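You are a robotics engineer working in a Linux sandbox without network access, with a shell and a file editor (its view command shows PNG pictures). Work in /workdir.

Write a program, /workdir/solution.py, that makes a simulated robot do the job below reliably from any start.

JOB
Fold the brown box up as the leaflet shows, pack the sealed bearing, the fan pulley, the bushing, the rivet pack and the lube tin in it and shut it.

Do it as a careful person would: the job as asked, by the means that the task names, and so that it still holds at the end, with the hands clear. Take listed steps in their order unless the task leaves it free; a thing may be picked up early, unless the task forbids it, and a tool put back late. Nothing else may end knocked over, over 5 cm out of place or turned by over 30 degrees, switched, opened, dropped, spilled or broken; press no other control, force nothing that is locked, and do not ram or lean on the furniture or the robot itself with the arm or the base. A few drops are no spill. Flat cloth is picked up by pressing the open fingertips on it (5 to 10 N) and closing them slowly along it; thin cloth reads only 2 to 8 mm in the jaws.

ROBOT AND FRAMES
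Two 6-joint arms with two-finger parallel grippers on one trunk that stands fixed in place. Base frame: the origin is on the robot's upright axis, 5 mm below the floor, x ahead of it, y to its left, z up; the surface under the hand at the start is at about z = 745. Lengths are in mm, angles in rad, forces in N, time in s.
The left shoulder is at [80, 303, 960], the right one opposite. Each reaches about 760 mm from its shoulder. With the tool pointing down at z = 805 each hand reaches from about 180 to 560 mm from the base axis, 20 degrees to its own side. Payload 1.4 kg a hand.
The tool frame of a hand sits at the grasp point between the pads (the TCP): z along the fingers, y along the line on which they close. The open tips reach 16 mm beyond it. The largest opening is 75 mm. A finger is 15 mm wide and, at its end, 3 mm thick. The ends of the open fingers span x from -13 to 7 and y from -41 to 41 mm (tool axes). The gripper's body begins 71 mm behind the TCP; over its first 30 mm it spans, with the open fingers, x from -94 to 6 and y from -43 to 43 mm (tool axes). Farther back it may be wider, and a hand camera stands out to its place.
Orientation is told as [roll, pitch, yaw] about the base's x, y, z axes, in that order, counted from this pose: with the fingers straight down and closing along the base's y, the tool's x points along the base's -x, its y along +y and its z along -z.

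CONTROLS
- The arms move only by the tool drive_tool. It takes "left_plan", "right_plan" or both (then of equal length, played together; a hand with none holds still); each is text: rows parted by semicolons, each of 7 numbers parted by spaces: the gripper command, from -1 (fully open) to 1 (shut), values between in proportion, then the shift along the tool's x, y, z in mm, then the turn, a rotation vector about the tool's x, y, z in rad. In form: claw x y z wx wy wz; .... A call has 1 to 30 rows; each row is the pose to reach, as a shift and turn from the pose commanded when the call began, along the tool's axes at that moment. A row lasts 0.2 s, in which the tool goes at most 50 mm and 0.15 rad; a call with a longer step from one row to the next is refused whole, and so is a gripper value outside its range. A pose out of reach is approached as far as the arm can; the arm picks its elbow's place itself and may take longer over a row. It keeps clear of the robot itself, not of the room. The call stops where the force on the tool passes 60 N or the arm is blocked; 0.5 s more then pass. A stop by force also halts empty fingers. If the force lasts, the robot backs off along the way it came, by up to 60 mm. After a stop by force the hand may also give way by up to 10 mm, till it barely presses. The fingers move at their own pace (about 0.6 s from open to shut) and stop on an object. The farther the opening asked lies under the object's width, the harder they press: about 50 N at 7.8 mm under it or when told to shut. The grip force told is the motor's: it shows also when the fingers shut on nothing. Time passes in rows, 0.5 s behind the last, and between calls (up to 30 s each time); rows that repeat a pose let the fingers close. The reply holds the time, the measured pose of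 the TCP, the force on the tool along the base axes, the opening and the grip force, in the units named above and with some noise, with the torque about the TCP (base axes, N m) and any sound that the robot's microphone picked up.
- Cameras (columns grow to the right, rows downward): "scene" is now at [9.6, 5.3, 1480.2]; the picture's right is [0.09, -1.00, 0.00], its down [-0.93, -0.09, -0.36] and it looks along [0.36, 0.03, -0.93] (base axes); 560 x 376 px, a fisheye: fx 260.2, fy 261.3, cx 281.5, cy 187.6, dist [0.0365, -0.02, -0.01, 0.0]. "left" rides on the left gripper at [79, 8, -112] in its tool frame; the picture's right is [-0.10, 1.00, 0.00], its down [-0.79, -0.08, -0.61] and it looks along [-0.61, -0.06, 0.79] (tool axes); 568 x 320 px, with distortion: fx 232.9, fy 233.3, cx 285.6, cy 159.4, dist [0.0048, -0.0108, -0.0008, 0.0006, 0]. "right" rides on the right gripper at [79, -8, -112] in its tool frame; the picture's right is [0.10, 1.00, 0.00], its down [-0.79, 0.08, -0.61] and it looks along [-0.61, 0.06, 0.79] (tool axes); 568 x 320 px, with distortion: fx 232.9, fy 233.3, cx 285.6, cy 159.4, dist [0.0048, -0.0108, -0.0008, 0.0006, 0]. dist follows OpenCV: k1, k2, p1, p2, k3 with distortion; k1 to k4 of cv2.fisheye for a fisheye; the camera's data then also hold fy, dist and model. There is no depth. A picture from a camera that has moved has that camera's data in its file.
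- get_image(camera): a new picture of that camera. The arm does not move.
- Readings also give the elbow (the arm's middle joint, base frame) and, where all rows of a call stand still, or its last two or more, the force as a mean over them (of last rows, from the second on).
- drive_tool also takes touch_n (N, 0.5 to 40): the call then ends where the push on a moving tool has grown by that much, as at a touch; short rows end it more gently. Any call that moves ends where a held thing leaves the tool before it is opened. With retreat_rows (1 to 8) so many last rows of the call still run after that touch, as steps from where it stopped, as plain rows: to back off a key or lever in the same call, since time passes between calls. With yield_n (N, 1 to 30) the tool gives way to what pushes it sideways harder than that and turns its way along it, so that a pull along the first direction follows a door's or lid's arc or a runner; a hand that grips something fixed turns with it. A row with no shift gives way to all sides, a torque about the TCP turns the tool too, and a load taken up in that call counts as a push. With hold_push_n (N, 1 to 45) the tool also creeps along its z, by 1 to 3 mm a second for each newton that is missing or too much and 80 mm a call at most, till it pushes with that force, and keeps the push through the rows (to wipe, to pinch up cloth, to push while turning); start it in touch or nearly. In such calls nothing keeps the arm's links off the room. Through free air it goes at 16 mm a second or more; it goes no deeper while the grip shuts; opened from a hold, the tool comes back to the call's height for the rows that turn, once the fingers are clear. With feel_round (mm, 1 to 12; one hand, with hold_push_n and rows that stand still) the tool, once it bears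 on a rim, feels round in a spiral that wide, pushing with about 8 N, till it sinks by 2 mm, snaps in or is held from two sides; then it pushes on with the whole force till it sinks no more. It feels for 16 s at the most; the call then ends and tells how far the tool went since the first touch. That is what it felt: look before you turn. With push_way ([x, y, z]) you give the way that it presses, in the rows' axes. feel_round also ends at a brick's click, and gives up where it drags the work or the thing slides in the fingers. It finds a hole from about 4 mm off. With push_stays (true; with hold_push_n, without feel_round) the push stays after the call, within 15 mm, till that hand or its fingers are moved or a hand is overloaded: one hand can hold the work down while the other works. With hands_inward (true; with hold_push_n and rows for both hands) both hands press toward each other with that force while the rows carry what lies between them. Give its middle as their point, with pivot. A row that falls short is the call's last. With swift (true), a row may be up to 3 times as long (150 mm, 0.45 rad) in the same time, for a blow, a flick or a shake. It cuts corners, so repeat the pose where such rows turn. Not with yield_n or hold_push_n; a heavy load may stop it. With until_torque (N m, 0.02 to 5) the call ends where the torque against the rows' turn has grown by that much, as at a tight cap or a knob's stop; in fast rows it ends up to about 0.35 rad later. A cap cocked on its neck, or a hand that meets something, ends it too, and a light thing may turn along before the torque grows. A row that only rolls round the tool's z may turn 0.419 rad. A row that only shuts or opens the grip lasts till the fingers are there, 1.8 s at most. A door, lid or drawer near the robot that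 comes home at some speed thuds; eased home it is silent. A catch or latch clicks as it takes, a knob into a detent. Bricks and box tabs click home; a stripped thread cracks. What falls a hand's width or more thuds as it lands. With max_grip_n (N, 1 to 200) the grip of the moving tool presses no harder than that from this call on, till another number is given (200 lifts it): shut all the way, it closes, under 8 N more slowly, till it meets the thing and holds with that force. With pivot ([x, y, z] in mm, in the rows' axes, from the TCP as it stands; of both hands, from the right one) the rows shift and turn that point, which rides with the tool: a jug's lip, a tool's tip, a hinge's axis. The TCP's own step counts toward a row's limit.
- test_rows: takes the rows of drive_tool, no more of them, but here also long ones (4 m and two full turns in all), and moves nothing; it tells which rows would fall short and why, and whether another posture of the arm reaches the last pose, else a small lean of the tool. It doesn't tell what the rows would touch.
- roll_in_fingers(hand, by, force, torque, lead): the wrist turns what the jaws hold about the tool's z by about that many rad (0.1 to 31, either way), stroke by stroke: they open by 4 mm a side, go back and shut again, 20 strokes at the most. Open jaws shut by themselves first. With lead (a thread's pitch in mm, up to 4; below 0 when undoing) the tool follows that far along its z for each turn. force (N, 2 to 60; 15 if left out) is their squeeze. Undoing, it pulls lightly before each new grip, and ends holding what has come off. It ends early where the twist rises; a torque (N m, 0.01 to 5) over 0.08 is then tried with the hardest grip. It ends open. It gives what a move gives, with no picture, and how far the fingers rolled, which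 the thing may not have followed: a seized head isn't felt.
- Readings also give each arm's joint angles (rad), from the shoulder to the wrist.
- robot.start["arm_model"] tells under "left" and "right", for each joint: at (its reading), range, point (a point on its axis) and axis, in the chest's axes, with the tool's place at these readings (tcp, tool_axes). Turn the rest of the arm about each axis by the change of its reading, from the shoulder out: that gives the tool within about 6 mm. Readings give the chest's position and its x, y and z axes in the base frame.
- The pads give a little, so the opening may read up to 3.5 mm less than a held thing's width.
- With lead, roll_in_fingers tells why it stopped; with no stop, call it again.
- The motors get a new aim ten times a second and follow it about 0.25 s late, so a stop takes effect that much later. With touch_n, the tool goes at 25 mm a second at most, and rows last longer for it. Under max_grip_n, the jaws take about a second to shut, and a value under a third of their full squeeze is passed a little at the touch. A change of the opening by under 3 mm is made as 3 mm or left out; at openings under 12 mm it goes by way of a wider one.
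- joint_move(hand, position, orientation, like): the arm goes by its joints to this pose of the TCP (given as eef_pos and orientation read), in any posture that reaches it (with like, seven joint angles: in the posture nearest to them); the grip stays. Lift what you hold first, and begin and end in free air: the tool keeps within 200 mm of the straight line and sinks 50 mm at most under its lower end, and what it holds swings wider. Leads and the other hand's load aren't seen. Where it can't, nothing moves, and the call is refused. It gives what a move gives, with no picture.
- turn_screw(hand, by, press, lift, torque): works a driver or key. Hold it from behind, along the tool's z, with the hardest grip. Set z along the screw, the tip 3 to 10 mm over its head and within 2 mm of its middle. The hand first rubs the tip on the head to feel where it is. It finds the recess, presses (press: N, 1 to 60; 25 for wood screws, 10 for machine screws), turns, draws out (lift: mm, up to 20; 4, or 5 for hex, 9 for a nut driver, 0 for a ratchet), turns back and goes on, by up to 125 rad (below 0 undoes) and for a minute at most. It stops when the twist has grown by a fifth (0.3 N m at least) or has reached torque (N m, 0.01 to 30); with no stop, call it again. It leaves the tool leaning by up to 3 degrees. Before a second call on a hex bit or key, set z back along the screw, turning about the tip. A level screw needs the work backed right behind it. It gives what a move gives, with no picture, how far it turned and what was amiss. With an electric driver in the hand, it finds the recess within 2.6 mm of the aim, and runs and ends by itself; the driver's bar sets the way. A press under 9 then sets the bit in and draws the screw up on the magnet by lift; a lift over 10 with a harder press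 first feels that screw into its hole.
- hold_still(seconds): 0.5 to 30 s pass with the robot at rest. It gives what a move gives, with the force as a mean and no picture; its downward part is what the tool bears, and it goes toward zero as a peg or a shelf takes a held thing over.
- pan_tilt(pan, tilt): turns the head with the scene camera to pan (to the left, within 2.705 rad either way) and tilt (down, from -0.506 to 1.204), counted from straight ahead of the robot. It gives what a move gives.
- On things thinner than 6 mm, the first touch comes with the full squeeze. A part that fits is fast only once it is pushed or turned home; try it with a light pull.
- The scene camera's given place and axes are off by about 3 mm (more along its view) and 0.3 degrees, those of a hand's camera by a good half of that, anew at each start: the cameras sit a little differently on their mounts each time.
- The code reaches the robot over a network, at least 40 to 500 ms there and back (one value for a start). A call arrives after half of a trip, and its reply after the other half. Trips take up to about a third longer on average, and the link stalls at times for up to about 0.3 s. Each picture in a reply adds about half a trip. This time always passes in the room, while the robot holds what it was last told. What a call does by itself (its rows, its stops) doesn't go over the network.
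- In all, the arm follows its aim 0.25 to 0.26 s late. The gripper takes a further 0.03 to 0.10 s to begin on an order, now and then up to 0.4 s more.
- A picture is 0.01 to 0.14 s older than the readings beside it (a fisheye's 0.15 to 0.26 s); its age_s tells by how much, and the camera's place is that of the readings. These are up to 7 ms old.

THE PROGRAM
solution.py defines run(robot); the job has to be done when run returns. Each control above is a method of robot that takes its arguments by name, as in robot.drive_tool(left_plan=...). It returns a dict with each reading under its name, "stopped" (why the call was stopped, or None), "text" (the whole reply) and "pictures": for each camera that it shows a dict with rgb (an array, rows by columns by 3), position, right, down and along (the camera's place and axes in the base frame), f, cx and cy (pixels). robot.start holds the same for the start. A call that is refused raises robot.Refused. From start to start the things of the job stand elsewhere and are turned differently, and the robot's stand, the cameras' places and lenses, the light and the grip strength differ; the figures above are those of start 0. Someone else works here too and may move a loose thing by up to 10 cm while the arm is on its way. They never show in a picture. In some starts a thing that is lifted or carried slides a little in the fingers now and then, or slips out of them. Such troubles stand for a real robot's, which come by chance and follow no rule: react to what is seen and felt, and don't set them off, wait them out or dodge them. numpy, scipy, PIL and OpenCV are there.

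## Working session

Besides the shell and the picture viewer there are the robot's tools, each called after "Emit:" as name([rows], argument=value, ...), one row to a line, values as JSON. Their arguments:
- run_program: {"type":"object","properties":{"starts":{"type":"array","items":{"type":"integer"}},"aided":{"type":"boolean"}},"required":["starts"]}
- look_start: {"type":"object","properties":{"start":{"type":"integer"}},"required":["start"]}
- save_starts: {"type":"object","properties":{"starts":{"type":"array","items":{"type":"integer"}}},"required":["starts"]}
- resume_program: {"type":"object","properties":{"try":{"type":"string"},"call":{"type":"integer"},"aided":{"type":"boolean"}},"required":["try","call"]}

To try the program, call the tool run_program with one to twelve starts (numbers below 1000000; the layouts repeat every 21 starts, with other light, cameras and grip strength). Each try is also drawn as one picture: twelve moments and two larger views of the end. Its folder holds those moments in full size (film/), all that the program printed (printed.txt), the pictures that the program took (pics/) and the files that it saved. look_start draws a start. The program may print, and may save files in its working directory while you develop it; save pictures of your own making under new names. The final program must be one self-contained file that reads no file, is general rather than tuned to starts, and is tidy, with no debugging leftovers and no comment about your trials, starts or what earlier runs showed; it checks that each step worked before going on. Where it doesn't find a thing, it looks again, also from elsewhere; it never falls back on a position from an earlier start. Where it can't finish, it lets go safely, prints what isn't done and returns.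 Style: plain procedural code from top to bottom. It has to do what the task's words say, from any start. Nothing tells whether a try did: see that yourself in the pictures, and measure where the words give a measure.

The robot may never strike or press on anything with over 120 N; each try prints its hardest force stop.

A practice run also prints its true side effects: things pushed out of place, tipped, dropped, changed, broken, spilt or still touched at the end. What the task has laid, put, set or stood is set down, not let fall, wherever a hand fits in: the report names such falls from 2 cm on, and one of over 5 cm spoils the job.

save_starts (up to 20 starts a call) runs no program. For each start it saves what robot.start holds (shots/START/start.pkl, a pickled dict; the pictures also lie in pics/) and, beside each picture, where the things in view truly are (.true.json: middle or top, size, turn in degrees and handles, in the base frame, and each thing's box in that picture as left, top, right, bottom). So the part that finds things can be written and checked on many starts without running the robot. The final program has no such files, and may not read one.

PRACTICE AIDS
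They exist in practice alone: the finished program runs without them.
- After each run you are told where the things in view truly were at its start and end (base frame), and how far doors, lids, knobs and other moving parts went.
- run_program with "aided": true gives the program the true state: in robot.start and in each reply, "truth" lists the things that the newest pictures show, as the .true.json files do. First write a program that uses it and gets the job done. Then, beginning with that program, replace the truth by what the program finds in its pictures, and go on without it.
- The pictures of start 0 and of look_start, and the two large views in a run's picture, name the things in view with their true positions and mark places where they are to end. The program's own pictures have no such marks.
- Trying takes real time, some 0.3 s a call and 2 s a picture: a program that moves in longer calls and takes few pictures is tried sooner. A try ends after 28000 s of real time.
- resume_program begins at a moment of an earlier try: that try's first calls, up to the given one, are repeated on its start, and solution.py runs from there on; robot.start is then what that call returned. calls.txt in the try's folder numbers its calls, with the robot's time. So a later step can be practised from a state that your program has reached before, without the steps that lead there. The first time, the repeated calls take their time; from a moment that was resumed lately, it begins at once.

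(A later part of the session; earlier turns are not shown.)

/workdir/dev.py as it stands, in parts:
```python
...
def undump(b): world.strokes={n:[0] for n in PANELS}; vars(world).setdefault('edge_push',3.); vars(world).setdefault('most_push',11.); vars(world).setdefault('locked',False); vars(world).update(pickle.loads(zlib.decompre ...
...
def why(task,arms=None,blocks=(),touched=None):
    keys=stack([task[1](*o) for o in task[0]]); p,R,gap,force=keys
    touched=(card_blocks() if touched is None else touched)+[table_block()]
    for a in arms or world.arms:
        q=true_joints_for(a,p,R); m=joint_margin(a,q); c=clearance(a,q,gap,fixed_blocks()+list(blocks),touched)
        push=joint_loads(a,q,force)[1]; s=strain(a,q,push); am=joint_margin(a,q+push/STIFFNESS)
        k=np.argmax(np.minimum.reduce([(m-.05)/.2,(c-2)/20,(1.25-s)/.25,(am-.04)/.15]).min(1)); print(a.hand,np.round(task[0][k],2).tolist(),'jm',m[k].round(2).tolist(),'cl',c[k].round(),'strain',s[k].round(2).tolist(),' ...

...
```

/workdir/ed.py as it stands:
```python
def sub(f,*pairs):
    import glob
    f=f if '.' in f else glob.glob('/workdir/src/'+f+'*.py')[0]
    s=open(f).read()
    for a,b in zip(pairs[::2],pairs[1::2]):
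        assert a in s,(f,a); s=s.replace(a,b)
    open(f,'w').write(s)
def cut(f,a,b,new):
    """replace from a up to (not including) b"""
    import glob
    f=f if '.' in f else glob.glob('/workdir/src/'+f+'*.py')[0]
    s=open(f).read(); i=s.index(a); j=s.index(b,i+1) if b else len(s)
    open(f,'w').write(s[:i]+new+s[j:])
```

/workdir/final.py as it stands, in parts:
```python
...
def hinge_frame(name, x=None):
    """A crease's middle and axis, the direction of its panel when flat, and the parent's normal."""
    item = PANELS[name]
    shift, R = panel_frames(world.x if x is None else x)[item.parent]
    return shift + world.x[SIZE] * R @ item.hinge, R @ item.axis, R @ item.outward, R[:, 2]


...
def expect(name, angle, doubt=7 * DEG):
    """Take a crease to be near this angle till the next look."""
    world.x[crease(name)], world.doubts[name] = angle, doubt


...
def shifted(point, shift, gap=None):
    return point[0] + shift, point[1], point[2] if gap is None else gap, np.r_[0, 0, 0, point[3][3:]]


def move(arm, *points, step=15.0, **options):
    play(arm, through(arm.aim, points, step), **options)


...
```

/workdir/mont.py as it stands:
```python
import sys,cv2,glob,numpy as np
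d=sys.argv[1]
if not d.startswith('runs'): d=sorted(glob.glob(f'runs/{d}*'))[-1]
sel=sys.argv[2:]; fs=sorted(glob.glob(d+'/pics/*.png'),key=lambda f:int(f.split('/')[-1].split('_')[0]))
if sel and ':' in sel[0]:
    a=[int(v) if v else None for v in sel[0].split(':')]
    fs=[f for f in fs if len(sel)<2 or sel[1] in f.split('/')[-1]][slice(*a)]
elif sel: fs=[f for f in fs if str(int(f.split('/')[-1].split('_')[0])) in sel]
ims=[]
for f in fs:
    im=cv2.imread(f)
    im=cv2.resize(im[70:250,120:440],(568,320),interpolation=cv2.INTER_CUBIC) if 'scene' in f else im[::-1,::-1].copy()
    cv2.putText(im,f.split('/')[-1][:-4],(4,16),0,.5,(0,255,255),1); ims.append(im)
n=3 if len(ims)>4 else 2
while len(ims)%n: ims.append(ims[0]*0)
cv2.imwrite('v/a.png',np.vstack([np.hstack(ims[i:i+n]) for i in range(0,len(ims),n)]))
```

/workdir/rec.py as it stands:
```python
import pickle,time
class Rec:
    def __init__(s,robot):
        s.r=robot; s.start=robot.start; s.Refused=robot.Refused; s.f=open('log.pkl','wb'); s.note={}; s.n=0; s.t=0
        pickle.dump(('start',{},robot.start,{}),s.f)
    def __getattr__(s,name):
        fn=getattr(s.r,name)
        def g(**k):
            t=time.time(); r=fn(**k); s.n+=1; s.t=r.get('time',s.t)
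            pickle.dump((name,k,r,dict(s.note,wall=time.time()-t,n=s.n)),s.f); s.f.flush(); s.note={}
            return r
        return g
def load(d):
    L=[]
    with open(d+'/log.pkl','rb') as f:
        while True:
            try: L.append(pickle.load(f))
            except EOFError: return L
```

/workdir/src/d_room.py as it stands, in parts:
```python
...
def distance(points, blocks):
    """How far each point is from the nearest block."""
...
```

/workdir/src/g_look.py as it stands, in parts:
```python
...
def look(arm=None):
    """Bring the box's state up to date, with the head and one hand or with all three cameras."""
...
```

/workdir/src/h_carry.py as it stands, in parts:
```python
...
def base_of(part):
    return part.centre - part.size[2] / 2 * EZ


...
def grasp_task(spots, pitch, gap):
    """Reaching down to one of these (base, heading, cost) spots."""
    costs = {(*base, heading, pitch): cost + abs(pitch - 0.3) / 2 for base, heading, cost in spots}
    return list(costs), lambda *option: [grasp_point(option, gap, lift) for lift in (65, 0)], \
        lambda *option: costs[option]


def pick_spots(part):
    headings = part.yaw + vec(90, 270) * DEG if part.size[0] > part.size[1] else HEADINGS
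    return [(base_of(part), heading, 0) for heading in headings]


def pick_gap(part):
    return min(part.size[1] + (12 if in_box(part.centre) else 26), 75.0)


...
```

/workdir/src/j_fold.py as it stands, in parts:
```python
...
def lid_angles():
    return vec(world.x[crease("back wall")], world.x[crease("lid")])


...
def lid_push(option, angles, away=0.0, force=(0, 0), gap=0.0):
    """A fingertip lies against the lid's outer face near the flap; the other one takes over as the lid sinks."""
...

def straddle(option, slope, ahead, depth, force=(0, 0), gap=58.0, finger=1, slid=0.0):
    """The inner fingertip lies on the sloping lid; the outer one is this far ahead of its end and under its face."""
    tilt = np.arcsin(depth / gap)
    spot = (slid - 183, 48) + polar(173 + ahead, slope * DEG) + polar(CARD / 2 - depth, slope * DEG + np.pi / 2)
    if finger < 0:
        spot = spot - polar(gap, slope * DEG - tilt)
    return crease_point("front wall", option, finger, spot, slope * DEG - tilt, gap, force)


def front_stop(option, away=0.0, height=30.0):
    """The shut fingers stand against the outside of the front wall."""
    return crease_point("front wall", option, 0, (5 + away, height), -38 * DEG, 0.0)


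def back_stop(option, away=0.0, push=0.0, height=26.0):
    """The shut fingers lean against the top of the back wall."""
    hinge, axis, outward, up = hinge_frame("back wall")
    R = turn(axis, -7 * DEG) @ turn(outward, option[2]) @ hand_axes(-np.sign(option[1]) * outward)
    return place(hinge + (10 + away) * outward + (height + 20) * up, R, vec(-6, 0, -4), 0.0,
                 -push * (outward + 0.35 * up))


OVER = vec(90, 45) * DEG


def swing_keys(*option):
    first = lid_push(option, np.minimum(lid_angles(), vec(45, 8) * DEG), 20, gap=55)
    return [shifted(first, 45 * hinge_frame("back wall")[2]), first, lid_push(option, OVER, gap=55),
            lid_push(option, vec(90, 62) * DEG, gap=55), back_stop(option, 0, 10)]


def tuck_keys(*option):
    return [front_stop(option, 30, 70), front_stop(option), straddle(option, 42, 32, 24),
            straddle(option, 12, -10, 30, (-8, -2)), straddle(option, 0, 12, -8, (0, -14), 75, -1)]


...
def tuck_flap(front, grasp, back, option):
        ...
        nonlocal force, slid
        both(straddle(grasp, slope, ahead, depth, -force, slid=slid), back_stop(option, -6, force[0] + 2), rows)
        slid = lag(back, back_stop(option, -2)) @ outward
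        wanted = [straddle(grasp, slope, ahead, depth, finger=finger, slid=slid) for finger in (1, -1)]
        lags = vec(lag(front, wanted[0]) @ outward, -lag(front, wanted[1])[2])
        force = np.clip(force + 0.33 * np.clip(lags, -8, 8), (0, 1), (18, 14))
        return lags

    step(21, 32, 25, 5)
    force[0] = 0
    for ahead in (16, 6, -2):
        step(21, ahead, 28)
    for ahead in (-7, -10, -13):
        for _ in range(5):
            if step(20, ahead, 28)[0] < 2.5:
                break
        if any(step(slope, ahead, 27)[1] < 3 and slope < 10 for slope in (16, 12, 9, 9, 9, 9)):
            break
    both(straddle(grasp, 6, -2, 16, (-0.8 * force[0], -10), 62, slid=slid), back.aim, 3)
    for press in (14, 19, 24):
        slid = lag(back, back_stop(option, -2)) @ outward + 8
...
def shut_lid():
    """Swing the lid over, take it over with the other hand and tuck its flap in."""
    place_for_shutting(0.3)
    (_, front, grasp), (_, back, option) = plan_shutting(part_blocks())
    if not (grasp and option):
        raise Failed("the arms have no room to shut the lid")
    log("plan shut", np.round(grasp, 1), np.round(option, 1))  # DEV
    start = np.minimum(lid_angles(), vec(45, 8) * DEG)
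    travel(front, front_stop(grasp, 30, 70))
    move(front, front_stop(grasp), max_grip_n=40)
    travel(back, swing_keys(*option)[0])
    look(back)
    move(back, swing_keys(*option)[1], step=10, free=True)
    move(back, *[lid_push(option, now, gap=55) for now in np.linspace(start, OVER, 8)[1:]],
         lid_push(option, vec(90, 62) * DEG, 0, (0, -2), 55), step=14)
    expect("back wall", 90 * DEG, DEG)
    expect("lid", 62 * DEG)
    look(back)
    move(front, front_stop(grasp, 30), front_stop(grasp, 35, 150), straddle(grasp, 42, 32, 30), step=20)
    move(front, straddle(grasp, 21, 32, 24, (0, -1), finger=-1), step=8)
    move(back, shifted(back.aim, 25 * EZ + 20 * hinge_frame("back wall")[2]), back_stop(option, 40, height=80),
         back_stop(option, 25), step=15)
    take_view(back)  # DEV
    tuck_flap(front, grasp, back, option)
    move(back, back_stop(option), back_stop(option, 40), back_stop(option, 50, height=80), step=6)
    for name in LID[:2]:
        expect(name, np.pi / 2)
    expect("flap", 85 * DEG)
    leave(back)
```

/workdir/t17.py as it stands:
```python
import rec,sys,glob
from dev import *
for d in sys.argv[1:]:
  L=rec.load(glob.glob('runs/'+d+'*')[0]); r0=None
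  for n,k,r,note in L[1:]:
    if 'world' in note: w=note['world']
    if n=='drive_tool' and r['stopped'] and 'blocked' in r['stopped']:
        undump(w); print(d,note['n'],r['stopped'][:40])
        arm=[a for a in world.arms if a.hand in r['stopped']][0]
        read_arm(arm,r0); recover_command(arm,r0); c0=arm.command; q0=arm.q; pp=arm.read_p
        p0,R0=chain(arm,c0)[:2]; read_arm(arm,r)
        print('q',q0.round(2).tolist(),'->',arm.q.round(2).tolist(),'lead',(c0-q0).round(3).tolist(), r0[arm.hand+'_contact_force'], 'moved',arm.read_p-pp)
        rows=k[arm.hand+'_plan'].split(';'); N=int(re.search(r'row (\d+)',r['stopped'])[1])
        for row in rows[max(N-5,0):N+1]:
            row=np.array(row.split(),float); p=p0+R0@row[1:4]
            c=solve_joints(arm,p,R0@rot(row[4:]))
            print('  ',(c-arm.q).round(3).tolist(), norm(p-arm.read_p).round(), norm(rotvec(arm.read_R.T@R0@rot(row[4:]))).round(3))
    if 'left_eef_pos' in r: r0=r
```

View /workdir/v/a.png

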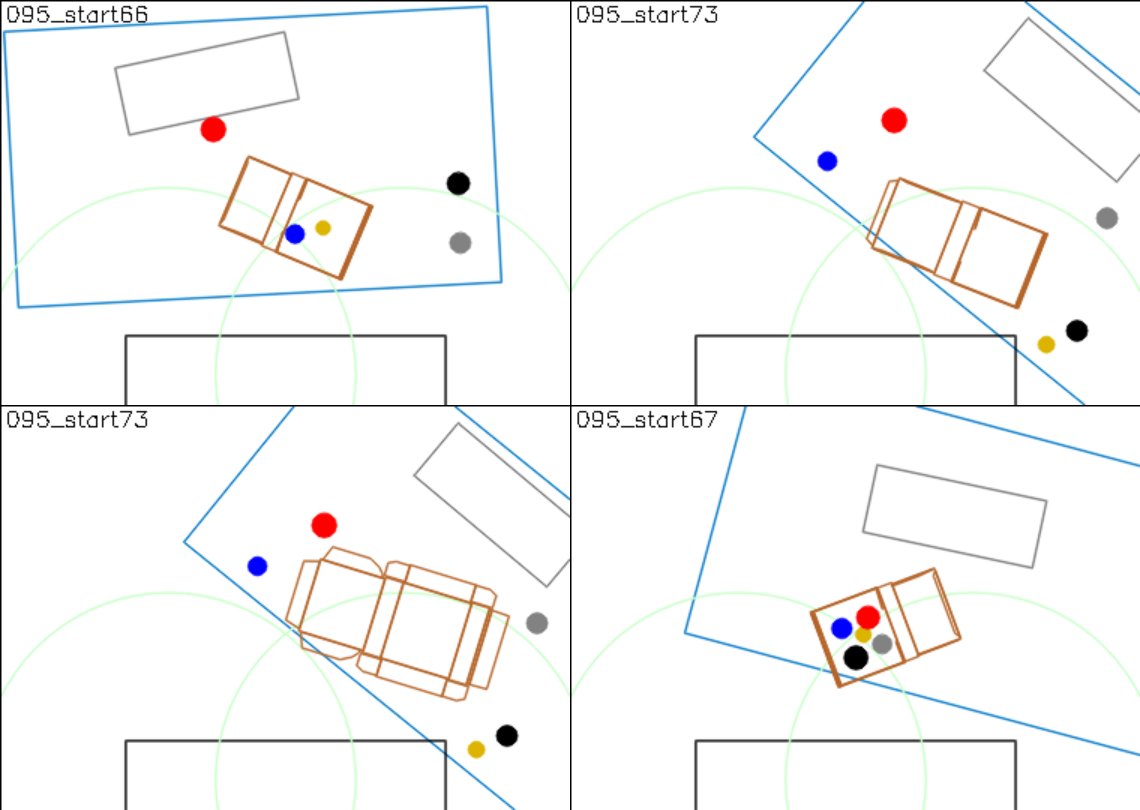

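```bash
cd /workdir && sed -n "/^## 508 /,/^## 629 /p" runs/095_start66/log.txt; cat > t19.py <<'E'
from dev import *
undump(open(f'runs/095_start66/ck_1042.pkl','rb').read())
part=world.parts['rivet pack']; print(part, [b[:7] for b in world.leaflet], distance(base_of(part),world.leaflet))
for pitch in GRASP_PITCHES[-3:]:
    why(grasp_task(pick_spots(part),pitch,pick_gap(part)),[world.arms[0]])
import json,glob
for f in glob.glob('shots/3/*scene*.true.json')+glob.glob('shots/3/pics/*scene*.true.json'):
    print([ (t['name'],t.get('centre'),t.get('size'),t.get('yaw')) for t in json.load(open(f)) if 'box' not in t['name']])
E
OMP_NUM_THREADS=1 python t19.py; sed -n '/^def find_furniture/,/^def [a-z_]*(.*PART/p' src/g_find.py | head -70; python mont.py 095_start66 -3:
```

```text
## 508 fold the front wall t1107
slide [435. -120. -3.]
choose slide the box r ['left side',0.0,1.0,0.2] 0.99
L520 0.97 @434,-115,-2
plan lift the inner wall r [0.0,-1.0,0.0] [] 0.98
tilt -2.3-2.3.....[64.4]-1.0.........-2.6 14.7
CUT stopped in row 23 (right hand): the held thing left the tool; the commanded pose is now the measured one
 pinch 2,14 e11 [64. 44.5 0.1 5.5] want 0 tip 4,-122,4 F -7,-10,19 I=12 Ls=73 Rbe=92 Rfe=104 Rs=85 box=(440,-93,743,-5,0)
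L550 0.91 I3(12) @446,-92,-4 err2,-4,2,0
## 554 fold the front wall t1192
plan lift the inner wall r [0.0,-1.0,0.2] [] 0.91
tilt -1.9...........-2.4.......[70.6]-1.9.......[59.3]-1.0.......-2.3 15.1
 pinch 4,14 e11 [59.3 41.3 12.6 2.3] want 55 tip 1,-127,3 F -5,-9,24 I=52 Rfe=91 T=3 box=(453,-73,743,-8,0)
L602 0.92 I19(23) @460,-74,-9
saw rivet pack [689. 186.] 0.83
## 606 fold the front wall t1271
plan raise the front wall r [0.0,-1.0,0.0] [-30.0,50.0,0.5,0.6] 0.86
 under tip 0,-181,2 F 3,-2,-2 I=23 Rfe=86 T=0 box=(458,-70,743,-9,0)
 clamp 2.3 tip 0,-163,23 F 0,0,-2 F=4 I=37 T=6
0.9 F=32 I=26 T=4 | 0.8 F=62 I=16 T=0 | 1.0 F=83 I=13 Lfe=87 Rfe=88
L623 0.95 F46
## 629 lock the inner wall t1327
namespace(name='rivet pack', centre=array([689. , 185.5, 754.3]), size=array([62., 40., 21.]), yaw=np.float64(1.6057029118347832), score=np.float32(0.8242905)) [array([807.1, 202.1, 870.3, 153. , 222. ,   3. ,   0. ]), array([858.9, 213.1, 795.3,  70. , 215. ,  50. ,   0. ])] 28.897276081533963
left [689.0, 185.5, 743.76, 6.32, 0.44] jm [-0.65, -0.58] cl [19. 13.] strain [0.0, 0.0] aim [-0.65, -0.58]
left [689.0, 185.5, 743.76, 6.32, 0.59] jm [-0.61, -0.54] cl [21. 14.] strain [0.0, 0.0] aim [-0.61, -0.54]
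left [689.0, 185.5, 743.76, 6.32, 0.73] jm [-0.57, -0.51] cl [21. 14.] strain [0.0, 0.0] aim [-0.57, -0.51]
def find_furniture(grid, warmth, red, seen):
    """Find the table by the colour around the blank, and the leaflet that stands on it."""
    origin, R = box_pose()
    light = red / np.median(red[seen & (np.abs(warmth) < 0.03)])
    bare = (warmth < 0.07) & (light > 0.33) & (light < 1.4) | on_blank((grid - origin) @ R)
    pale = ~bare & (light > 1)

    x, y, _ = np.moveaxis(level_grid(0, 260, 4), -1, 0)
    pattern = (np.abs(y) < 210) * (x >= 0) * (x < 70) * 2.0 - (np.abs(y) < 250) * (x > -24) * (x < 70)
    score, foot, yaw = best_match(grid, (1.0 * pale - bare) * seen, pattern - pattern.sum() / np.abs(pattern).sum()
                                  * np.abs(pattern), np.arange(-70, 71, 2) * DEG)
    R = turn(EZ, yaw)
    world.leaflet = [block(foot + R @ vec(87, 0, 125), (153, 222, 3), R @ turn(EY, -55 * DEG)),
                     block(foot + R @ vec(140, 0, 50), (70, 215, 50), R)] if score > 0.65 else []

    front = seen & ~(pale & (np.abs((grid - foot) @ R[:, 1]) < 300) & ((grid - foot) @ R[:, 0] > -10))
    points, votes, fits = grid[front], np.where(bare[front], 1.0, -1.0), []
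    for yaw in np.arange(-60, 61) * DEG:
        x, y, _ = (points @ turn(EZ, yaw)).T
        middle = origin @ turn(EZ, yaw)
        _, right, left = best_span(y, votes * (np.abs(x - middle[0]) < 150))
        _, near, far = best_span(x, votes * (y > right) * (y < left))
        total, right, left = best_span(y, votes * (x > near) * (x < far))
        fits.append((total * (left - right > far - near), yaw, near, far, right, left))
    _, yaw, near, far, right, left = max(fits)
    near += 12                                  # the head also sees the face of the near edge
    log("leaflet %.2f" % score, foot[:2], "table", round(yaw / DEG), near, far - near, right, left - right)  # DEV
    R = turn(EZ, yaw)
    world.table = block(R @ vec((near + far) / 2, (right + left) / 2, table_height()),
                        ((far - near) / 2, (left - right) / 2, 0.1), R)
    walls = [block(R @ vec(500, end, 1000), (1500, 200, 1000), R) for end in (right - 210, left + 210)]
    world.walls = [wall for wall in walls
                   if all(clearance(arm, REST_JOINTS, 75.0, [wall]) > 20 for arm in world.arms)]


# ---------------------------------------------------------------- finding the parts

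TABLE_COLOUR, CARD_COLOUR = (105, 120, 140), (150, 115, 75)
# Each part's size, the colour of its sides, the discs or rectangles on its top (width, colour, height over it),
# and the least score of a match.
PARTS = {
    "sealed bearing": (vec(52, 52, 16), (118, 118, 122), [(52, (190, 182, 175), 0), (40, (60, 55, 55), 0),
                                                          (29, (190, 182, 175), 0), (19, (62, 64, 70), 0)], 0.5),
    "fan pulley": (vec(56, 56, 16), (42, 40, 44), [(56, (54, 50, 50), 0), (29, (28, 27, 28), 0),
                                                   (29, (59, 56, 57), 6), (11, (14, 13, 14), 6)], 0.58),
    "bushing": (vec(38, 38, 17), (92, 70, 38), [(38, (160, 115, 60), 0), (20, (45, 35, 25), 0)], 0.58),
    "rivet pack": (vec(62, 40, 21), (120, 40, 38), [((62, 40), (175, 65, 60), 0),
                                                    ((49, 26), (203, 201, 202), 0)], 0.52),
    "lube tin": (vec(50, 50, 20), (55, 78, 115), [(50, (100, 128, 172), 0), ((37, 19), (195, 193, 203), 0)], 0.56)}


def features(colour):
    """Brightness and two hues, in which light and colour cast are mere offsets."""
    return np.float32(np.log(colour) @ vec((0.17, 1, 0.7), (0.17, 0, -1.4), (0.17, -1, 0.7)))


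def edge_field(image, step):
    """The direction of the edges in a picture of features, whichever side is the brighter."""
    along, across = np.gradient(image, step, axis=(0, 1))
    total = dot(along, along) + dot(across, across) + 0.035 ** 2
    return np.dstack([dot(along, along) - dot(across, across), 2 * dot(along, across)]) / total[..., None]


def likeness(image, pattern, area):
    """For each pixel: 1 if the image round it equals the pattern but for an offset, and 0 if it is unrelated."""
    weights, pattern = area / area.sum(), pattern - pattern[area].mean(0)
    mean, own = correlate(image, weights), dot(pattern, pattern)[area].mean()
    spread = correlate(dot(image, image), weights) - dot(mean, mean)
    return 2 * sum(correlate(image[..., k], weights * pattern[..., k]) for k in range(image.shape[2])) / (spread + own)
Traceback (most recent call last):
  File "/workdir/t19.py", line 8, in <module>
    print([ (t['name'],t.get('centre'),t.get('size'),t.get('yaw')) for t in json.load(open(f)) if 'box' not in t['name']])
                                                                                                               ~^^^^^^^^
TypeError: string indices must be integers, not 'str'
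```

View /workdir/v/a.png

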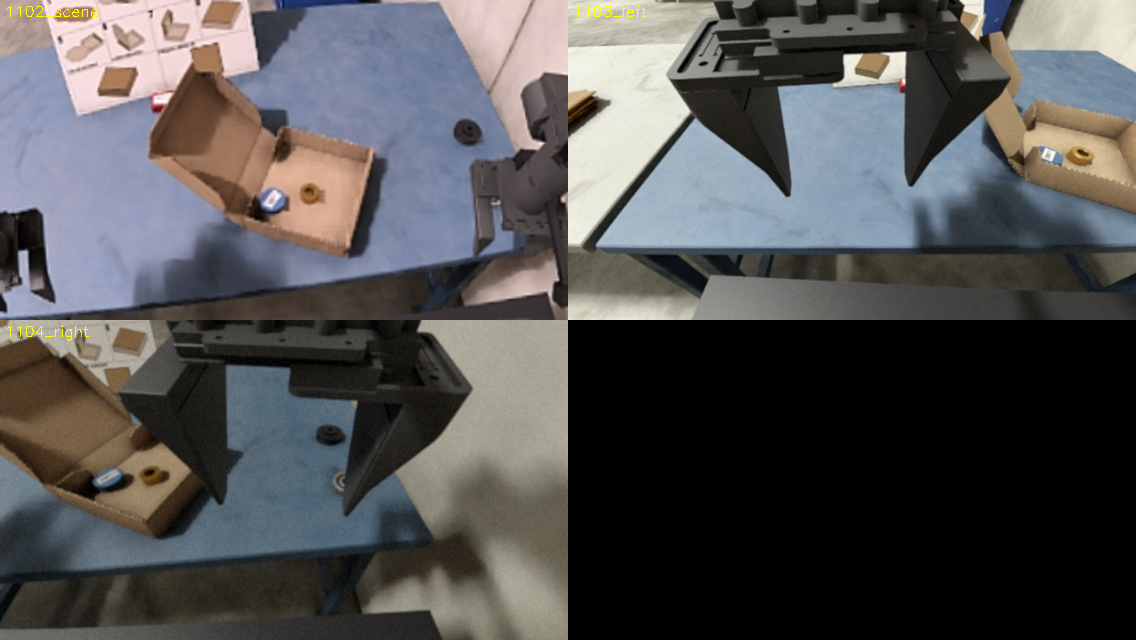

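```bash
cd /workdir && sed -n "/^## 605 /,/^## 647 /p" runs/095_start73/log.txt; sed -n "/^## 685 /,/^## 805 /p;/^## 947 /,/^## 981 /p" runs/095_start67/log.txt; sed -n "/^## 1125 /,/^## 1162 /p" runs/095_start67/log.txt; sed -n "/^## 1018 /,\$p" runs/095_start69/log.txt
```

```text
## 605 fold the flap t1327
plan fold the flap r [0.0,1.0,0.2] [] 0.62
tilt -2.9-2.9...[68.2]-2.7..-3.0 17.3
 pinch 0,27 e11 [68. 49.5 7.1 -4.4] want 52 tip 1,290,3 F 1,7,24 Fl=47 Rw=92 box=(353,-366,749,-22,0)
L623 0.96 Fl23(19) @360,-367,-22
 pinch -3,30 p11 [70.2 51.4 8.8 -2.9] want 82 tip 1,282,0 F 1,5,24 Fl=78
L631 0.96 Fl39
 pinch -1,36 p11 [67.5 45.3 0. 0.3] want 100 tip 1,275,-1 F 0,5,27 Fl=100
L640 0.96 Fl58
## 644 lift the lid t1404
TROUBLE the arms have no room to lift the lid
## 647 lift the lid t1404
## 685 fold the flap t1568
slide [460. 120. 183.]
choose slide the box l ['right side',0.0,-1.0,0.2] 0.99
L697 0.96 @462,115,183
plan fold the flap r [0.0,-1.0,0.2] [] 0.91
tilt -2.2-2.2.....[65.0]-1.6.........-2.5 16.1
 pinch 2,27 e11 [64.7 45.5 6.3 -14.5] want 52 tip -3,301,6 F 0,10,26 Fl=48 Rw=92 box=(459,113,745,-178,0)
L724 0.92 Fl19 err4,-3,2,1
tilt -2.2-2.2....[61.0]-2.0......-2.2 16.3
 pinch 3,29 e11 [60.9 35. 9.1 -21.8] want 76 tip -1,307,6 F 0,10,26 Fl=61
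L744 0.91 Fl36(29)
 pinch 1,35 p11 [64.1 45.1 0. 0.7] want 100 tip 1,277,4 F 0,4,32 Fl=93 box=(458,117,745,-178,0)
L753 0.91 Fl55
L757 0.95 err5,2,2,0
## 757 lift the lid t1712
plan lift the lid r [25.0,-1.0,0.7] [0.0,-20.0,0.0,0.6] 0.48
L771 0.90 B23
## 777 raise the back wall t1768
plan raise the back wall r [0.0,0.5,0.2] [0.0,-40.0,0.0,0.6] 0.03
L782 0.89 err1,-4,2,0
L793 0.92 B39(42) Lid10 err3,1,2,0
slide [450. 100. 193.]
choose slide the box l ['right side',0.0,-1.0,0.2] 0.99
L805 0.94 @451,99,193
## 805 pack the bushing t1866
## 947 shut the lid t2235
plan shut [0. 1. 0.7] [20. 1. 0.4]
L952 0.85 err-2,2,2,0
L956 0.95 B90 Lid61 err2,2,2,0
 [0. 2.] f -110,94 -52,98 F 3,1 | b -2,100,48 F 3,3 | slid 0 B90 Fl54 Lid71
 [0. 1.] f -96,89 -39,97 F -0,2 | b -1,99,48 F 3,1 | slid 0 B90 Fl54 Lid70
 [0.8 1. ] f -84,88 -27,96 F -5,0 | b -2,99,48 F 5,1 | slid 0 B91 Fl54 Lid74
 [0.7 1.2] f -81,83 -24,91 F -5,1 | b -2,99,48 F 4,1 | slid 0 B91 Fl54 Lid77
 [2.1 1. ] f -77,80 -20,88 F -2,3 | b -2,100,48 F 5,2 | slid 0 B91 Fl54 Lid79
 [3.5 1. ] f -78,79 -21,87 F -8,1 | b -1,100,49 F 8,4 | slid 0 B91 Fl54 Lid79
 [5.3 1. ] f -79,79 -21,87 F -10,1 | b -1,100,49 F 10,3 | slid 0 B91 Fl54 Lid79
 [7.4 1. ] f -79,79 -21,87 F -9,1 | b -1,100,48 F 10,3 | slid 0 B91 Fl54 Lid79
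CUT stopped in row 2 (left hand): the arm was blocked (hand on something outside); the commanded pose is now the measured one
TROUBLE a move was cut short: stopped in row 2 (left hand): the arm was blocked (hand on something outside); the commanded pose is now the measured one
L981 0.95 B48(51) Lid53(48) Fl49(54) Lw92 Rw85(92) @424,7,199
## 981 shut the lid t2304
## 1125 shut the lid t2568
plan shut [0. 1. 0.5] [0. 1. 0.4]
L1130 0.91 Lbe91
L1134 0.77 B78(70) Lid53(59) @465,64,206 err2,-8,2,-1
 [0. 2.] f -126,97 -68,98 F 1,3 | b 2,100,47 F 2,3 | slid 0 B81 Fl106 Lid62
 [0. 1.] f -127,95 -70,96 F -9,11 | b 3,100,46 F 5,0 | slid 0 B81 Fl105 Lid62
 [2.6 1. ] f -127,98 -70,98 F -17,12 | b 3,101,47 F 7,0 | slid 0 B81 Fl106 Lid62
 [5.3 1.9] f -112,108 -55,110 F -21,18 | b 3,103,46 F 11,0 | slid -1 B78 Fl114 Lid60
CUT row 2 (row 2: the arm would meet the other arm; short by 9.0 mm and 0.017 rad)
 [7.9 4.5] f -33,85 23,101 F -4,1 | b 3,93,47 F 11,1 | slid -0 B90 Fl171 Lid20
 [5.3 7.1] f -70,53 -13,67 F 2,-1 | b 1,91,47 F 3,4 | slid 2 B90 Fl121 Lid23
 [2.6 4.5] f -88,46 -32,61 F 4,-0 | b 1,95,46 F 2,0 | slid 3 B87 Fl94 Lid33
 [5.3 1.9] f -59,51 -5,73 F 1,0 | b 2,94,47 F 4,2 | slid 5 B88 Fl92 Lid27
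 [2.6 3.8] f -76,43 -21,63 F 3,-1 | b 2,96,46 F 2,1 | slid 7 B85 Fl89 Lid35
 [1.4 2.4] f -84,38 -24,48 F -1,3 | b 2,99,45 F 2,0 | slid 7 B81 Lid39
 [1.4 2.4] f -87,37 -13,29 F 0,4 | b 6,111,43 F 3,-3 | slid 27 B66 Lid48
 [1.4 2.4] f -88,39 -14,28 F 1,1 | b 1,115,44 F -0,-0 | slid 33 B60 Lid54
 [1.4 2.4] f -83,57 -9,47 F 0,-0 | b -5,117,48 F 1,-1 | slid 33 B60 Lid49
 [1.4 2.4] f -82,102 -8,92 F 0,-2 | b -5,119,49 F 0,-0 | slid 33 B62 Fl60 Lid45
L1162 0.94 B49 Lid47 Fl69 @449,102,206 err2,1,2,1
## 1162 shut the lid t2655
## 1018 shut the lid t2084
plan shut [0. -1. 0.3] [0. -1. -0.4]
L1023 0.89 B36
L1027 0.93 B91 Lid56(59)
 [0. 2.] f -112,95 -54,99 F 2,1 | b -6,97,45 F 3,1 | slid 1 B90 Fl56 Lid71
 [0. 1.] f -98,88 -40,95 F -3,2 | b -6,98,46 F 3,1 | slid 5 B90 Fl56 Lid70
 [0.8 1. ] f -93,87 -35,94 F -5,1 | b -4,100,47 F 2,2 | slid 3 B87 Fl61 Lid74
 [3.5 1. ] f -79,85 -21,92 F -6,2 | b -4,101,46 F 4,-2 | slid 3 B87 Fl90 Lid72
 [4.5 1. ] f -69,82 -11,91 F -5,4 | b -2,98,47 F 8,6 | slid 5 B90 Fl118 Lid69
 [2.8 1.7] f -77,66 -21,79 F 0,1 | b -3,98,47 F 2,2 | slid 5 B90 Fl106 Lid75
 [3.3 1. ] f -79,56 -23,71 F -1,1 | b -4,97,47 F 4,1 | slid 5 B90 Fl106 Lid78
 [3.5 1. ] f -78,48 -23,67 F -3,2 | b -2,97,47 F 7,3 | slid 9 B90 Fl107 Lid80
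 [3.4 1. ] f -80,46 -19,58 F -5,4 | b -3,100,46 F 5,2 | slid 7 B87 Fl97 Lid88
 [3.4 1. ] f -83,51 -10,43 F -2,8 | b -1,97,46 F 4,2 | slid 26 B90 Fl89 Lid92
CUT stopped in row 3 (left hand): the arm was blocked (hand on something outside); the commanded pose is now the measured one
TROUBLE a move was cut short: stopped in row 3 (left hand): the arm was blocked (hand on something outside); the commanded pose is now the measured one
CUT row 4 (row 4: the arm would meet the other arm; short by 8.0 mm and 0.0 rad)
CUT row 1 (row 1: the arm would meet the other arm; short by 5.0 mm and 0.017 rad)
L1055 0.82 Lbe87 Rbe82 B115(88) Lid73(95) Fl105(85) Lw91(94) @413,-143,-17
## 1055 end t2158
```

```bash
cd /workdir && sed -n "/^## 981 /,/^## 1125 /p" runs/095_start67/log.txt | cut -c1-110 | awk '/^CUT row/{n++; if(n%8!=1) next} {print}' | head -60; sed -n "/^## 1162 /,\$p" runs/095_start67/log.txt; OMP_NUM_THREADS=1 python t17.py 095_start67 095_start69
```

```text
## 981 shut the lid t2304
plan shut [0. 1. 0.5] [0. 1. 0.4]
L990 0.71 Rbe88(110) B79(75) Lid51(59) @429,24,203 err-7,-6,2,1
 [0. 2.] f -113,92 -55,96 F 3,-0 | b -3,96,47 F 3,2 | slid 0 B90 Fl54 Lid72
 [0. 1.] f -105,85 -47,92 F 1,2 | b -3,96,48 F 2,2 | slid 0 B90 Fl54 Lid72
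 [2.6 1. ] f -85,87 -27,95 F -6,1 | b -3,96,47 F 4,0 | slid 0 B90 Fl59 Lid75
 [1.6 1. ] f -84,82 -26,90 F -4,1 | b -3,96,48 F 5,4 | slid 0 B90 Fl56 Lid78
 [2.9 1. ] f -81,78 -24,86 F -3,3 | b -3,96,48 F 7,4 | slid 0 B90 Fl55 Lid80
 [4.6 1. ] f -83,77 -25,85 F -8,-1 | b -3,97,48 F 8,4 | slid 0 B90 Fl55 Lid80
 [7.1 1. ] f -83,78 -25,85 F -8,1 | b -3,97,48 F 10,3 | slid 0 B90 Fl55 Lid80
CUT row 1 (row 1: the arm would meet the other arm; short by 18.0 mm and 0.052 rad)
 [9.4 1. ] f -84,77 -26,85 F -11,1 | b -2,96,48 F 12,6 | slid 0 B90 Fl55 Lid80
 [11.9 1. ] f -84,77 -26,85 F -11,2 | b -2,96,48 F 12,7 | slid 0 B90 Fl55 Lid80
 [14.4 1. ] f -84,77 -26,85 F -11,1 | b -3,96,48 F 12,8 | slid 0 B90 Fl55 Lid80
 [16.3 2.2] f -82,79 -23,87 F -8,3 | b -3,96,48 F 12,7 | slid 0 B90 Fl55 Lid80
 [17.2 4.9] f -82,79 -24,87 F -9,3 | b -3,96,48 F 11,6 | slid 0 B90 Fl55 Lid80
 [18. 7.5] f -82,79 -24,87 F -9,3 | b -2,96,48 F 11,5 | slid 0 B90 Fl55 Lid80
 [18. 10.2] f -82,78 -24,86 F -8,1 | b -2,96,48 F 12,7 | slid 0 B90 Fl55 Lid80
 [18. 12.8] f -82,79 -24,87 F -8,3 | b -2,96,47 F 11,5 | slid 0 B90 Fl55 Lid80
CUT row 1 (row 1: the arm would meet the other arm; short by 16.0 mm and 0.122 rad) row 1 (row 1: the arm woul
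 [18. 14.] f -83,79 -24,87 F -10,3 | b -2,96,47 F 11,5 | slid 0 B90 Fl55 Lid80
 [18. 13.6] f -82,79 -24,87 F -9,2 | b -2,96,47 F 11,5 | slid 0 B90 Fl54 Lid80
 [18. 13.3] f -82,79 -23,87 F -8,2 | b -2,96,47 F 12,5 | slid 0 B90 Fl54 Lid80
 [18. 12.9] f -83,78 -24,86 F -9,2 | b -3,97,49 F 13,9 | slid 0 B90 Fl54 Lid80
 [18. 12.5] f -83,78 -25,86 F -10,1 | b -3,96,49 F 13,10 | slid 0 B90 Fl54 Lid80
 [18. 11.8] f -82,79 -24,87 F -9,3 | b -3,96,48 F 13,8 | slid 0 B90 Fl54 Lid80
 [18. 13.9] f -82,79 -24,87 F -9,3 | b -3,96,49 F 13,9 | slid 0 B90 Fl54 Lid80
 [18. 14.] f -82,79 -24,87 F -9,3 | b -3,96,49 F 13,9 | slid 0 B90 Fl54 Lid80
CUT row 1 (row 1: the arm would meet the other arm; short by 13.0 mm and 0.122 rad) row 1 (row 1: the arm woul
 [18. 14.] f -82,79 -24,87 F -8,2 | b -3,96,48 F 12,9 | slid 0 B90 Fl54 Lid80
 [18. 14.] f -82,79 -24,87 F -9,2 | b -2,96,48 F 13,8 | slid 0 B90 Fl54 Lid80
 [18. 14.] f -83,79 -24,87 F -9,3 | b -3,96,48 F 12,9 | slid 0 B90 Fl54 Lid80
 [18. 14.] f -83,79 -24,87 F -9,3 | b -2,96,48 F 13,8 | slid 0 B90 Fl54 Lid80
 [18. 13.9] f -83,79 -24,87 F -9,3 | b -2,96,48 F 12,8 | slid 0 B90 Fl54 Lid80
 [18. 13.9] f -82,79 -24,87 F -9,3 | b -3,96,48 F 13,8 | slid 0 B90 Fl54 Lid80
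 [18. 13.9] f -82,78 -24,87 F -8,2 | b -2,96,48 F 12,9 | slid 0 B90 Fl54 Lid80
 [18. 13.8] f -82,79 -23,87 F -8,3 | b -2,96,48 F 13,8 | slid 0 B90 Fl54 Lid80
CUT row 1 (row 1: the arm would meet the other arm; short by 31.0 mm and 0.14 rad) row 1 (row 1: the arm would
 [18. 13.9] f -82,79 -24,87 F -8,2 | b -2,96,48 F 12,9 | slid 0 B90 Fl54 Lid80
 [18. 14.] f -83,78 -24,86 F -9,3 | b -2,96,48 F 12,8 | slid 0 B90 Fl54 Lid80
 [18. 14.] f -82,79 -24,87 F -9,3 | b -2,96,48 F 12,7 | slid 0 B90 Fl54 Lid80
 [18. 14.] f -83,79 -24,87 F -9,3 | b -2,96,48 F 12,8 | slid 0 B90 Fl54 Lid80
 [18. 14.] f -83,79 -24,87 F -9,3 | b -2,96,47 F 12,7 | slid 0 B90 Fl54 Lid80
 [18. 14.] f -82,79 -24,87 F -8,3 | b -2,96,47 F 13,7 | slid 0 B90 Fl54 Lid80
 [18. 14.] f -82,78 -24,86 F -9,2 | b -3,97,47 F 13,6 | slid 0 B90 Fl54 Lid80
CUT stopped in row 2 (left hand): the arm was blocked (hand on something outside); the commanded pose is now t
TROUBLE a move was cut short: stopped in row 2 (left hand): the arm was blocked (hand on something outside); t
L1076 0.93 Rbe86(89) B50 Lid50 Fl54 Rw81(92) @435,41,201 err3,1,2,0
## 1076 shut the lid t2472
plan shut [0. 1. 0.5] [20. 1. 0.4]
L1085 0.84 Rbe86(101) B81 Lid49(59) @446,53,201 err6,-5,2,0
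 [0. 2.] f -121,107 -64,109 F -2,6 | b 4,100,48 F 4,1 | slid 5 B81 Fl108 Lid62
 [0. 3.5] f -124,102 -67,104 F -10,16 | b 3,100,48 F 3,4 | slid 5 B82 Fl106 Lid64
 [2.6 5.1] f -141,86 -85,84 F -19,10 | b 4,99,48 F 5,5 | slid 2 B84 Fl95 Lid69
 [5.3 2.4] f -144,86 -89,82 F -22,8 | b 4,99,48 F 11,8 | slid 1 B84 Fl92 Lid70
 [7.9 1. ] f -145,87 -90,82 F -23,15 | b 4,99,48 F 12,6 | slid -0 B84 Fl93 Lid70
 [10.6 1. ] f -143,87 -88,82 F -24,13 | b 4,99,48 F 15,7 | slid -0 B84 Fl93 Lid70
CUT row 1 (row 1: the arm would meet the other arm; short by 34.0 mm and 0.105 rad)
 [13.2 1. ] f -143,87 -88,83 F -24,13 | b 5,99,48 F 13,6 | slid -3 B84 Fl94 Lid70
 [15.8 1. ] f -141,87 -86,84 F -24,15 | b 4,100,48 F 14,6 | slid -3 B84 Fl94 Lid70
## 1162 shut the lid t2655
plan shut [0. 1. 0.3] [20. 1. 0.4]
L1167 0.80 B48(51)
L1171 0.93 B75 Lid59 @453,111,205
 [0. 2.] f -113,95 -55,98 F 3,0 | b -1,99,49 F 4,1 | slid -0 B90 Fl71 Lid71
 [0. 1.] f -99,90 -41,97 F 0,2 | b -1,99,49 F 3,2 | slid -0 B90 Fl71 Lid70
 [1.4 1. ] f -83,87 -26,95 F -3,-0 | b -1,98,49 F 5,3 | slid -0 B90 Fl88 Lid68
 [0.7 1. ] f -81,83 -23,91 F -4,-0 | b -1,98,49 F 5,5 | slid -0 B90 Fl93 Lid69
 [1.5 1. ] f -75,78 -17,87 F -1,2 | b -1,98,49 F 6,2 | slid -0 B90 Fl107 Lid70
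 [1.7 1. ] f -75,68 -18,79 F 3,1 | b -1,98,49 F 6,4 | slid -0 B90 Fl111 Lid74
 [1.7 1. ] f -77,57 -21,72 F 2,-0 | b -1,98,49 F 6,3 | slid -0 B90 Fl111 Lid77
 [1.5 1. ] f -76,48 -21,67 F 1,1 | b -1,99,49 F 5,3 | slid 1 B90 Fl111 Lid80
 [1.2 1. ] f -77,43 -16,54 F -5,4 | b -2,100,49 F 6,7 | slid 1 B89 Fl104 Lid88
 [1.2 1. ] f -79,49 -5,45 F -1,10 | b 1,99,49 F 8,2 | slid 10 B91 Fl98 Lid92
 [1.2 1. ] f -81,49 -6,44 F 3,8 | b -1,98,48 F 2,1 | slid 10 B91 Fl98 Lid91
 [1.2 1. ] f -90,56 -16,48 F 1,-2 | b -1,98,48 F 3,3 | slid 10 B91 Fl91 Lid90
 [1.2 1. ] f -89,107 -15,99 F 1,-2 | b -1,99,49 F 2,2 | slid 11 B91 Fl91 Lid90
L1196 0.94 B50 Lid57 Fl53(90) @447,119,205
## 1196 shut the lid t2736
plan shut [0. 1. 0.3] [20. 1. 0.4]
L1201 0.79
L1205 0.70 Rbe86(104) B77 Lid48(61) Lw90(87) Rw78(86) @468,139,210 err9,-7,2,0
 [0. 2.] f -94,94 -36,98 F 3,0 | b 2,103,47 F 2,0 | slid 17 B54 Fl90 Lid57
 [0. 1.] f -94,88 -37,94 F 3,0 | b 2,106,44 F -1,-2 | slid 17 B54 Fl90 Lid57
 [2.5 1. ] f -62,89 -5,99 F -3,1 | b 2,105,44 F 2,3 | slid 17 B55 Fl90 Lid57
 [0. 2.2] f -74,79 -17,86 F -2,-0 | b 3,106,43 F -1,-0 | slid 17 B56 Fl90 Lid56
 [1.3 1. ] f -58,80 -1,90 F 1,2 | b 3,103,46 F -0,-1 | slid 17 B56 Fl90 Lid56
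 [0. 1.5] f -77,64 -20,74 F 3,-1 | b 2,106,46 F -1,-1 | slid 17 B56 Fl90 Lid56
 [2.6 1. ] f -56,60 -1,78 F 3,-1 | b 2,102,47 F 4,2 | slid 17 B57 Fl90 Lid56
 [0. 2.6] f -82,40 -26,57 F 3,-1 | b 2,104,46 F -0,1 | slid 17 B58 Lid56
 [2.6 1. ] f -78,32 -17,41 F -3,0 | b 2,105,45 F -0,-1 | slid 17 B57 Lid56
 [2.6 1. ] f -90,36 -18,27 F -2,1 | b 5,97,50 F 7,2 | slid 26 B63 Lid53
 [2.6 1. ] f -91,36 -19,26 F 1,-1 | b 5,98,47 F 3,1 | slid 28 B61 Lid55
 [2.6 1. ] f -86,56 -14,48 F 0,-2 | b 4,99,44 F 0,-0 | slid 28 B63 Fl90 Lid52
 [2.6 1. ] f -86,101 -14,92 F 0,-4 | b 5,96,45 F 2,2 | slid 29 B66 Fl43 Lid46
L1230 0.95 Rbe86(89) B47 Lid55(48) Fl62(69) @454,173,208 err3,-1,2,1
## 1230 end t2819
095_start67 969 stopped in row 2 (left hand): the arm wa
q [0.81, 0.4, 1.97, 0.24, 2.11, 1.0] -> [0.8, 0.4, 1.97, 0.26, 2.12, 1.0] lead [0.024, -0.01, -0.037, -0.199, -0.089, 0.055] [-3.6, 8.6, 0.8] moved [-0.6  2.9 -1.4]
   [0.042, 0.011, -0.068, -0.237, -0.13, 0.081] 99.0 0.368
   [0.032, -0.017, -0.044, -0.262, -0.113, 0.062] 98.0 0.377
095_start67 1064 stopped in row 2 (left hand): the arm wa
q [0.67, 0.37, 1.97, 0.34, 1.92, 0.95] -> [0.67, 0.37, 1.97, 0.35, 1.93, 0.96] lead [0.027, -0.006, -0.03, -0.183, -0.106, 0.052] [-2.7, 8.2, 1.6] moved [-1.1  2.6 -1.4]
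   [0.041, 0.056, -0.003, -0.257, -0.109, 0.041] 66.0 0.252
   [0.053, 0.119, 0.025, -0.322, -0.108, 0.033] 71.0 0.232
   [0.053, 0.137, -0.012, -0.208, -0.081, 0.024] 62.0 0.142
095_start67 1113 stopped in row 1 (left hand): the arm wa
q [0.53, 0.33, 2.0, 0.43, 1.98, 0.8] -> [0.53, 0.32, 2.0, 0.46, 1.99, 0.8] lead [0.078, 0.044, -0.027, -0.286, -0.238, 0.095] [-7.6, 22.7, 13.5] moved [-3.2  7.   0.2]
   [0.085, 0.052, 0.044, -0.482, -0.337, 0.12] 132.0 0.564
   [0.084, 0.058, 0.112, -0.648, -0.427, 0.148] 148.0 0.695
095_start69 1043 stopped in row 3 (left hand): the arm wa
q [0.69, 0.9, 1.38, 0.41, 1.55, 0.28] -> [0.69, 0.9, 1.38, 0.41, 1.55, 0.28] lead [0.014, 0.003, -0.016, -0.117, -0.031, 0.019] [-3.0, 5.6, 2.5] moved [1.9 1.9 0.2]
   [-0.014, 0.005, -0.026, -0.176, -0.013, -0.018] 53.0 0.198
   [0.019, 0.009, -0.037, -0.099, 0.015, 0.031] 38.0 0.128
   [0.02, 0.012, -0.048, -0.089, 0.039, 0.036] 39.0 0.13
```

```bash
cd /workdir && cat exp_shut.py; cp -r src /tmp/src_095; cat > e1.py <<'E'
from ed import *
sub('j_fold','''def straddle(option, slope, ahead, depth, force=(0, 0), gap=58.0, finger=1, slid=0.0):
    """The inner fingertip lies on the sloping lid; the outer one is this far ahead of its end and under its face."""
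''','''def straddle(option, slope, ahead, depth, force=(0, 0), gap=None, finger=1, slid=0.0):
    """The inner fingertip lies on the sloping lid; the outer one is this far ahead of its end and under its face."""
    gap = gap or np.interp(depth, (28, 36), (58, 75))
''','''OVER = vec(90, 45) * DEG


def swing_keys(*option):
    first = lid_push(option, np.minimum(lid_angles(), vec(45, 8) * DEG), 20, gap=55)
    return [shifted(first, 45 * hinge_frame("back wall")[2]), first, lid_push(option, OVER, gap=55),
            lid_push(option, vec(90, 62) * DEG, gap=55), back_stop(option, 0, 10)]
''','''def swing_angles(count):
    """The angles that the back wall and the lid go through, from where they rest, as the lid is pushed over."""
    wall, lid = lid_angles()
    slopes = np.r_[np.linspace(min(wall + lid, 53 * DEG), 135 * DEG, count - 1), 152 * DEG]
    walls = np.minimum(wall + 0.6 * (slopes - wall - lid), np.pi / 2)
    return np.c_[walls, slopes - walls]


def swing_keys(*option):
    first, *others = (lid_push(option, now, away, gap=55) for now, away in zip(swing_angles(3), (20, 0, 0)))
    return [shifted(first, 45 * hinge_frame("back wall")[2]), first, *others, back_stop(option, 0, 10)]
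''','''straddle(option, 42, 32, 24),
''','''straddle(option, 42, 34, 36),
''','''    step(21, 32, 25, 5)
    force[0] = 0
    for ahead in (16, 6, -2):
        step(21, ahead, 28)
''','''    step(21, 30, 36, 5)
    force[0] = 0
    for ahead, depth in ((16, 42), (6, 46), (-4, 47)):      # the finger reaches past the flap's edge and follows it
        step(21, ahead, depth)
    for _ in range(4):
        if step(21, -12, 46)[0] < 3:
            break
    step(21, -7, 36, 3)
''','''    start = np.minimum(lid_angles(), vec(45, 8) * DEG)
''','','''    move(back, *[lid_push(option, now, gap=55) for now in np.linspace(start, OVER, 8)[1:]],
         lid_push(option, vec(90, 62) * DEG, 0, (0, -2), 55), step=14)
    expect("back wall", 90 * DEG, DEG)
    expect("lid", 62 * DEG)
    look(back)
    move(front, front_stop(grasp, 30), front_stop(grasp, 35, 150), straddle(grasp, 42, 32, 30), step=20)
    move(front, straddle(grasp, 21, 32, 24, (0, -1), finger=-1), step=8)
''','''    *angles, (wall, lid) = swing_angles(9)[1:]
    move(back, *[lid_push(option, now, gap=55) for now in angles], lid_push(option, (wall, lid), 0, (0, -2), 55),
         step=14)
    expect("back wall", wall, DEG)
    expect("lid", lid)
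    look(back)
    slid = -48 * np.cos(wall)
    move(front, front_stop(grasp, 30), front_stop(grasp, 35, 150), straddle(grasp, 42, 34, 36, slid=slid), step=20)
    move(front, straddle(grasp, 21, 34, 36, (0, -1), finger=-1, slid=slid), step=8)
''')
E
PYTHONPATH=. python e1.py; cat > exp.py <<'E'
import dev,glob,re
from dev import *
def resume(rb,what,run):
    d=glob.glob(f'/workdir/runs/{run}_'+os.getcwd().split('_')[-1])
    print(os.getcwd(),d)
E
git diff --stat 2>/dev/null | tail -1
```

```text
import dev,os
from dev import *
def resume(rb,what,run='069'):
    s=os.getcwd().split('start')[-1].split('_')[0]
    n=[int(l.split()[1]) for l in open(f'{D}/runs/{run}_start{s}/log.txt') if l.startswith('##') and what in l][0]
    restore(rb,f'{run}_start{s}',n); dev.LOGF=None
def run(rb):
    resume(rb,'shut the lid')
    shut_lid(); call('hold_still',seconds=20); look(); print(trs(world.last,True))
```

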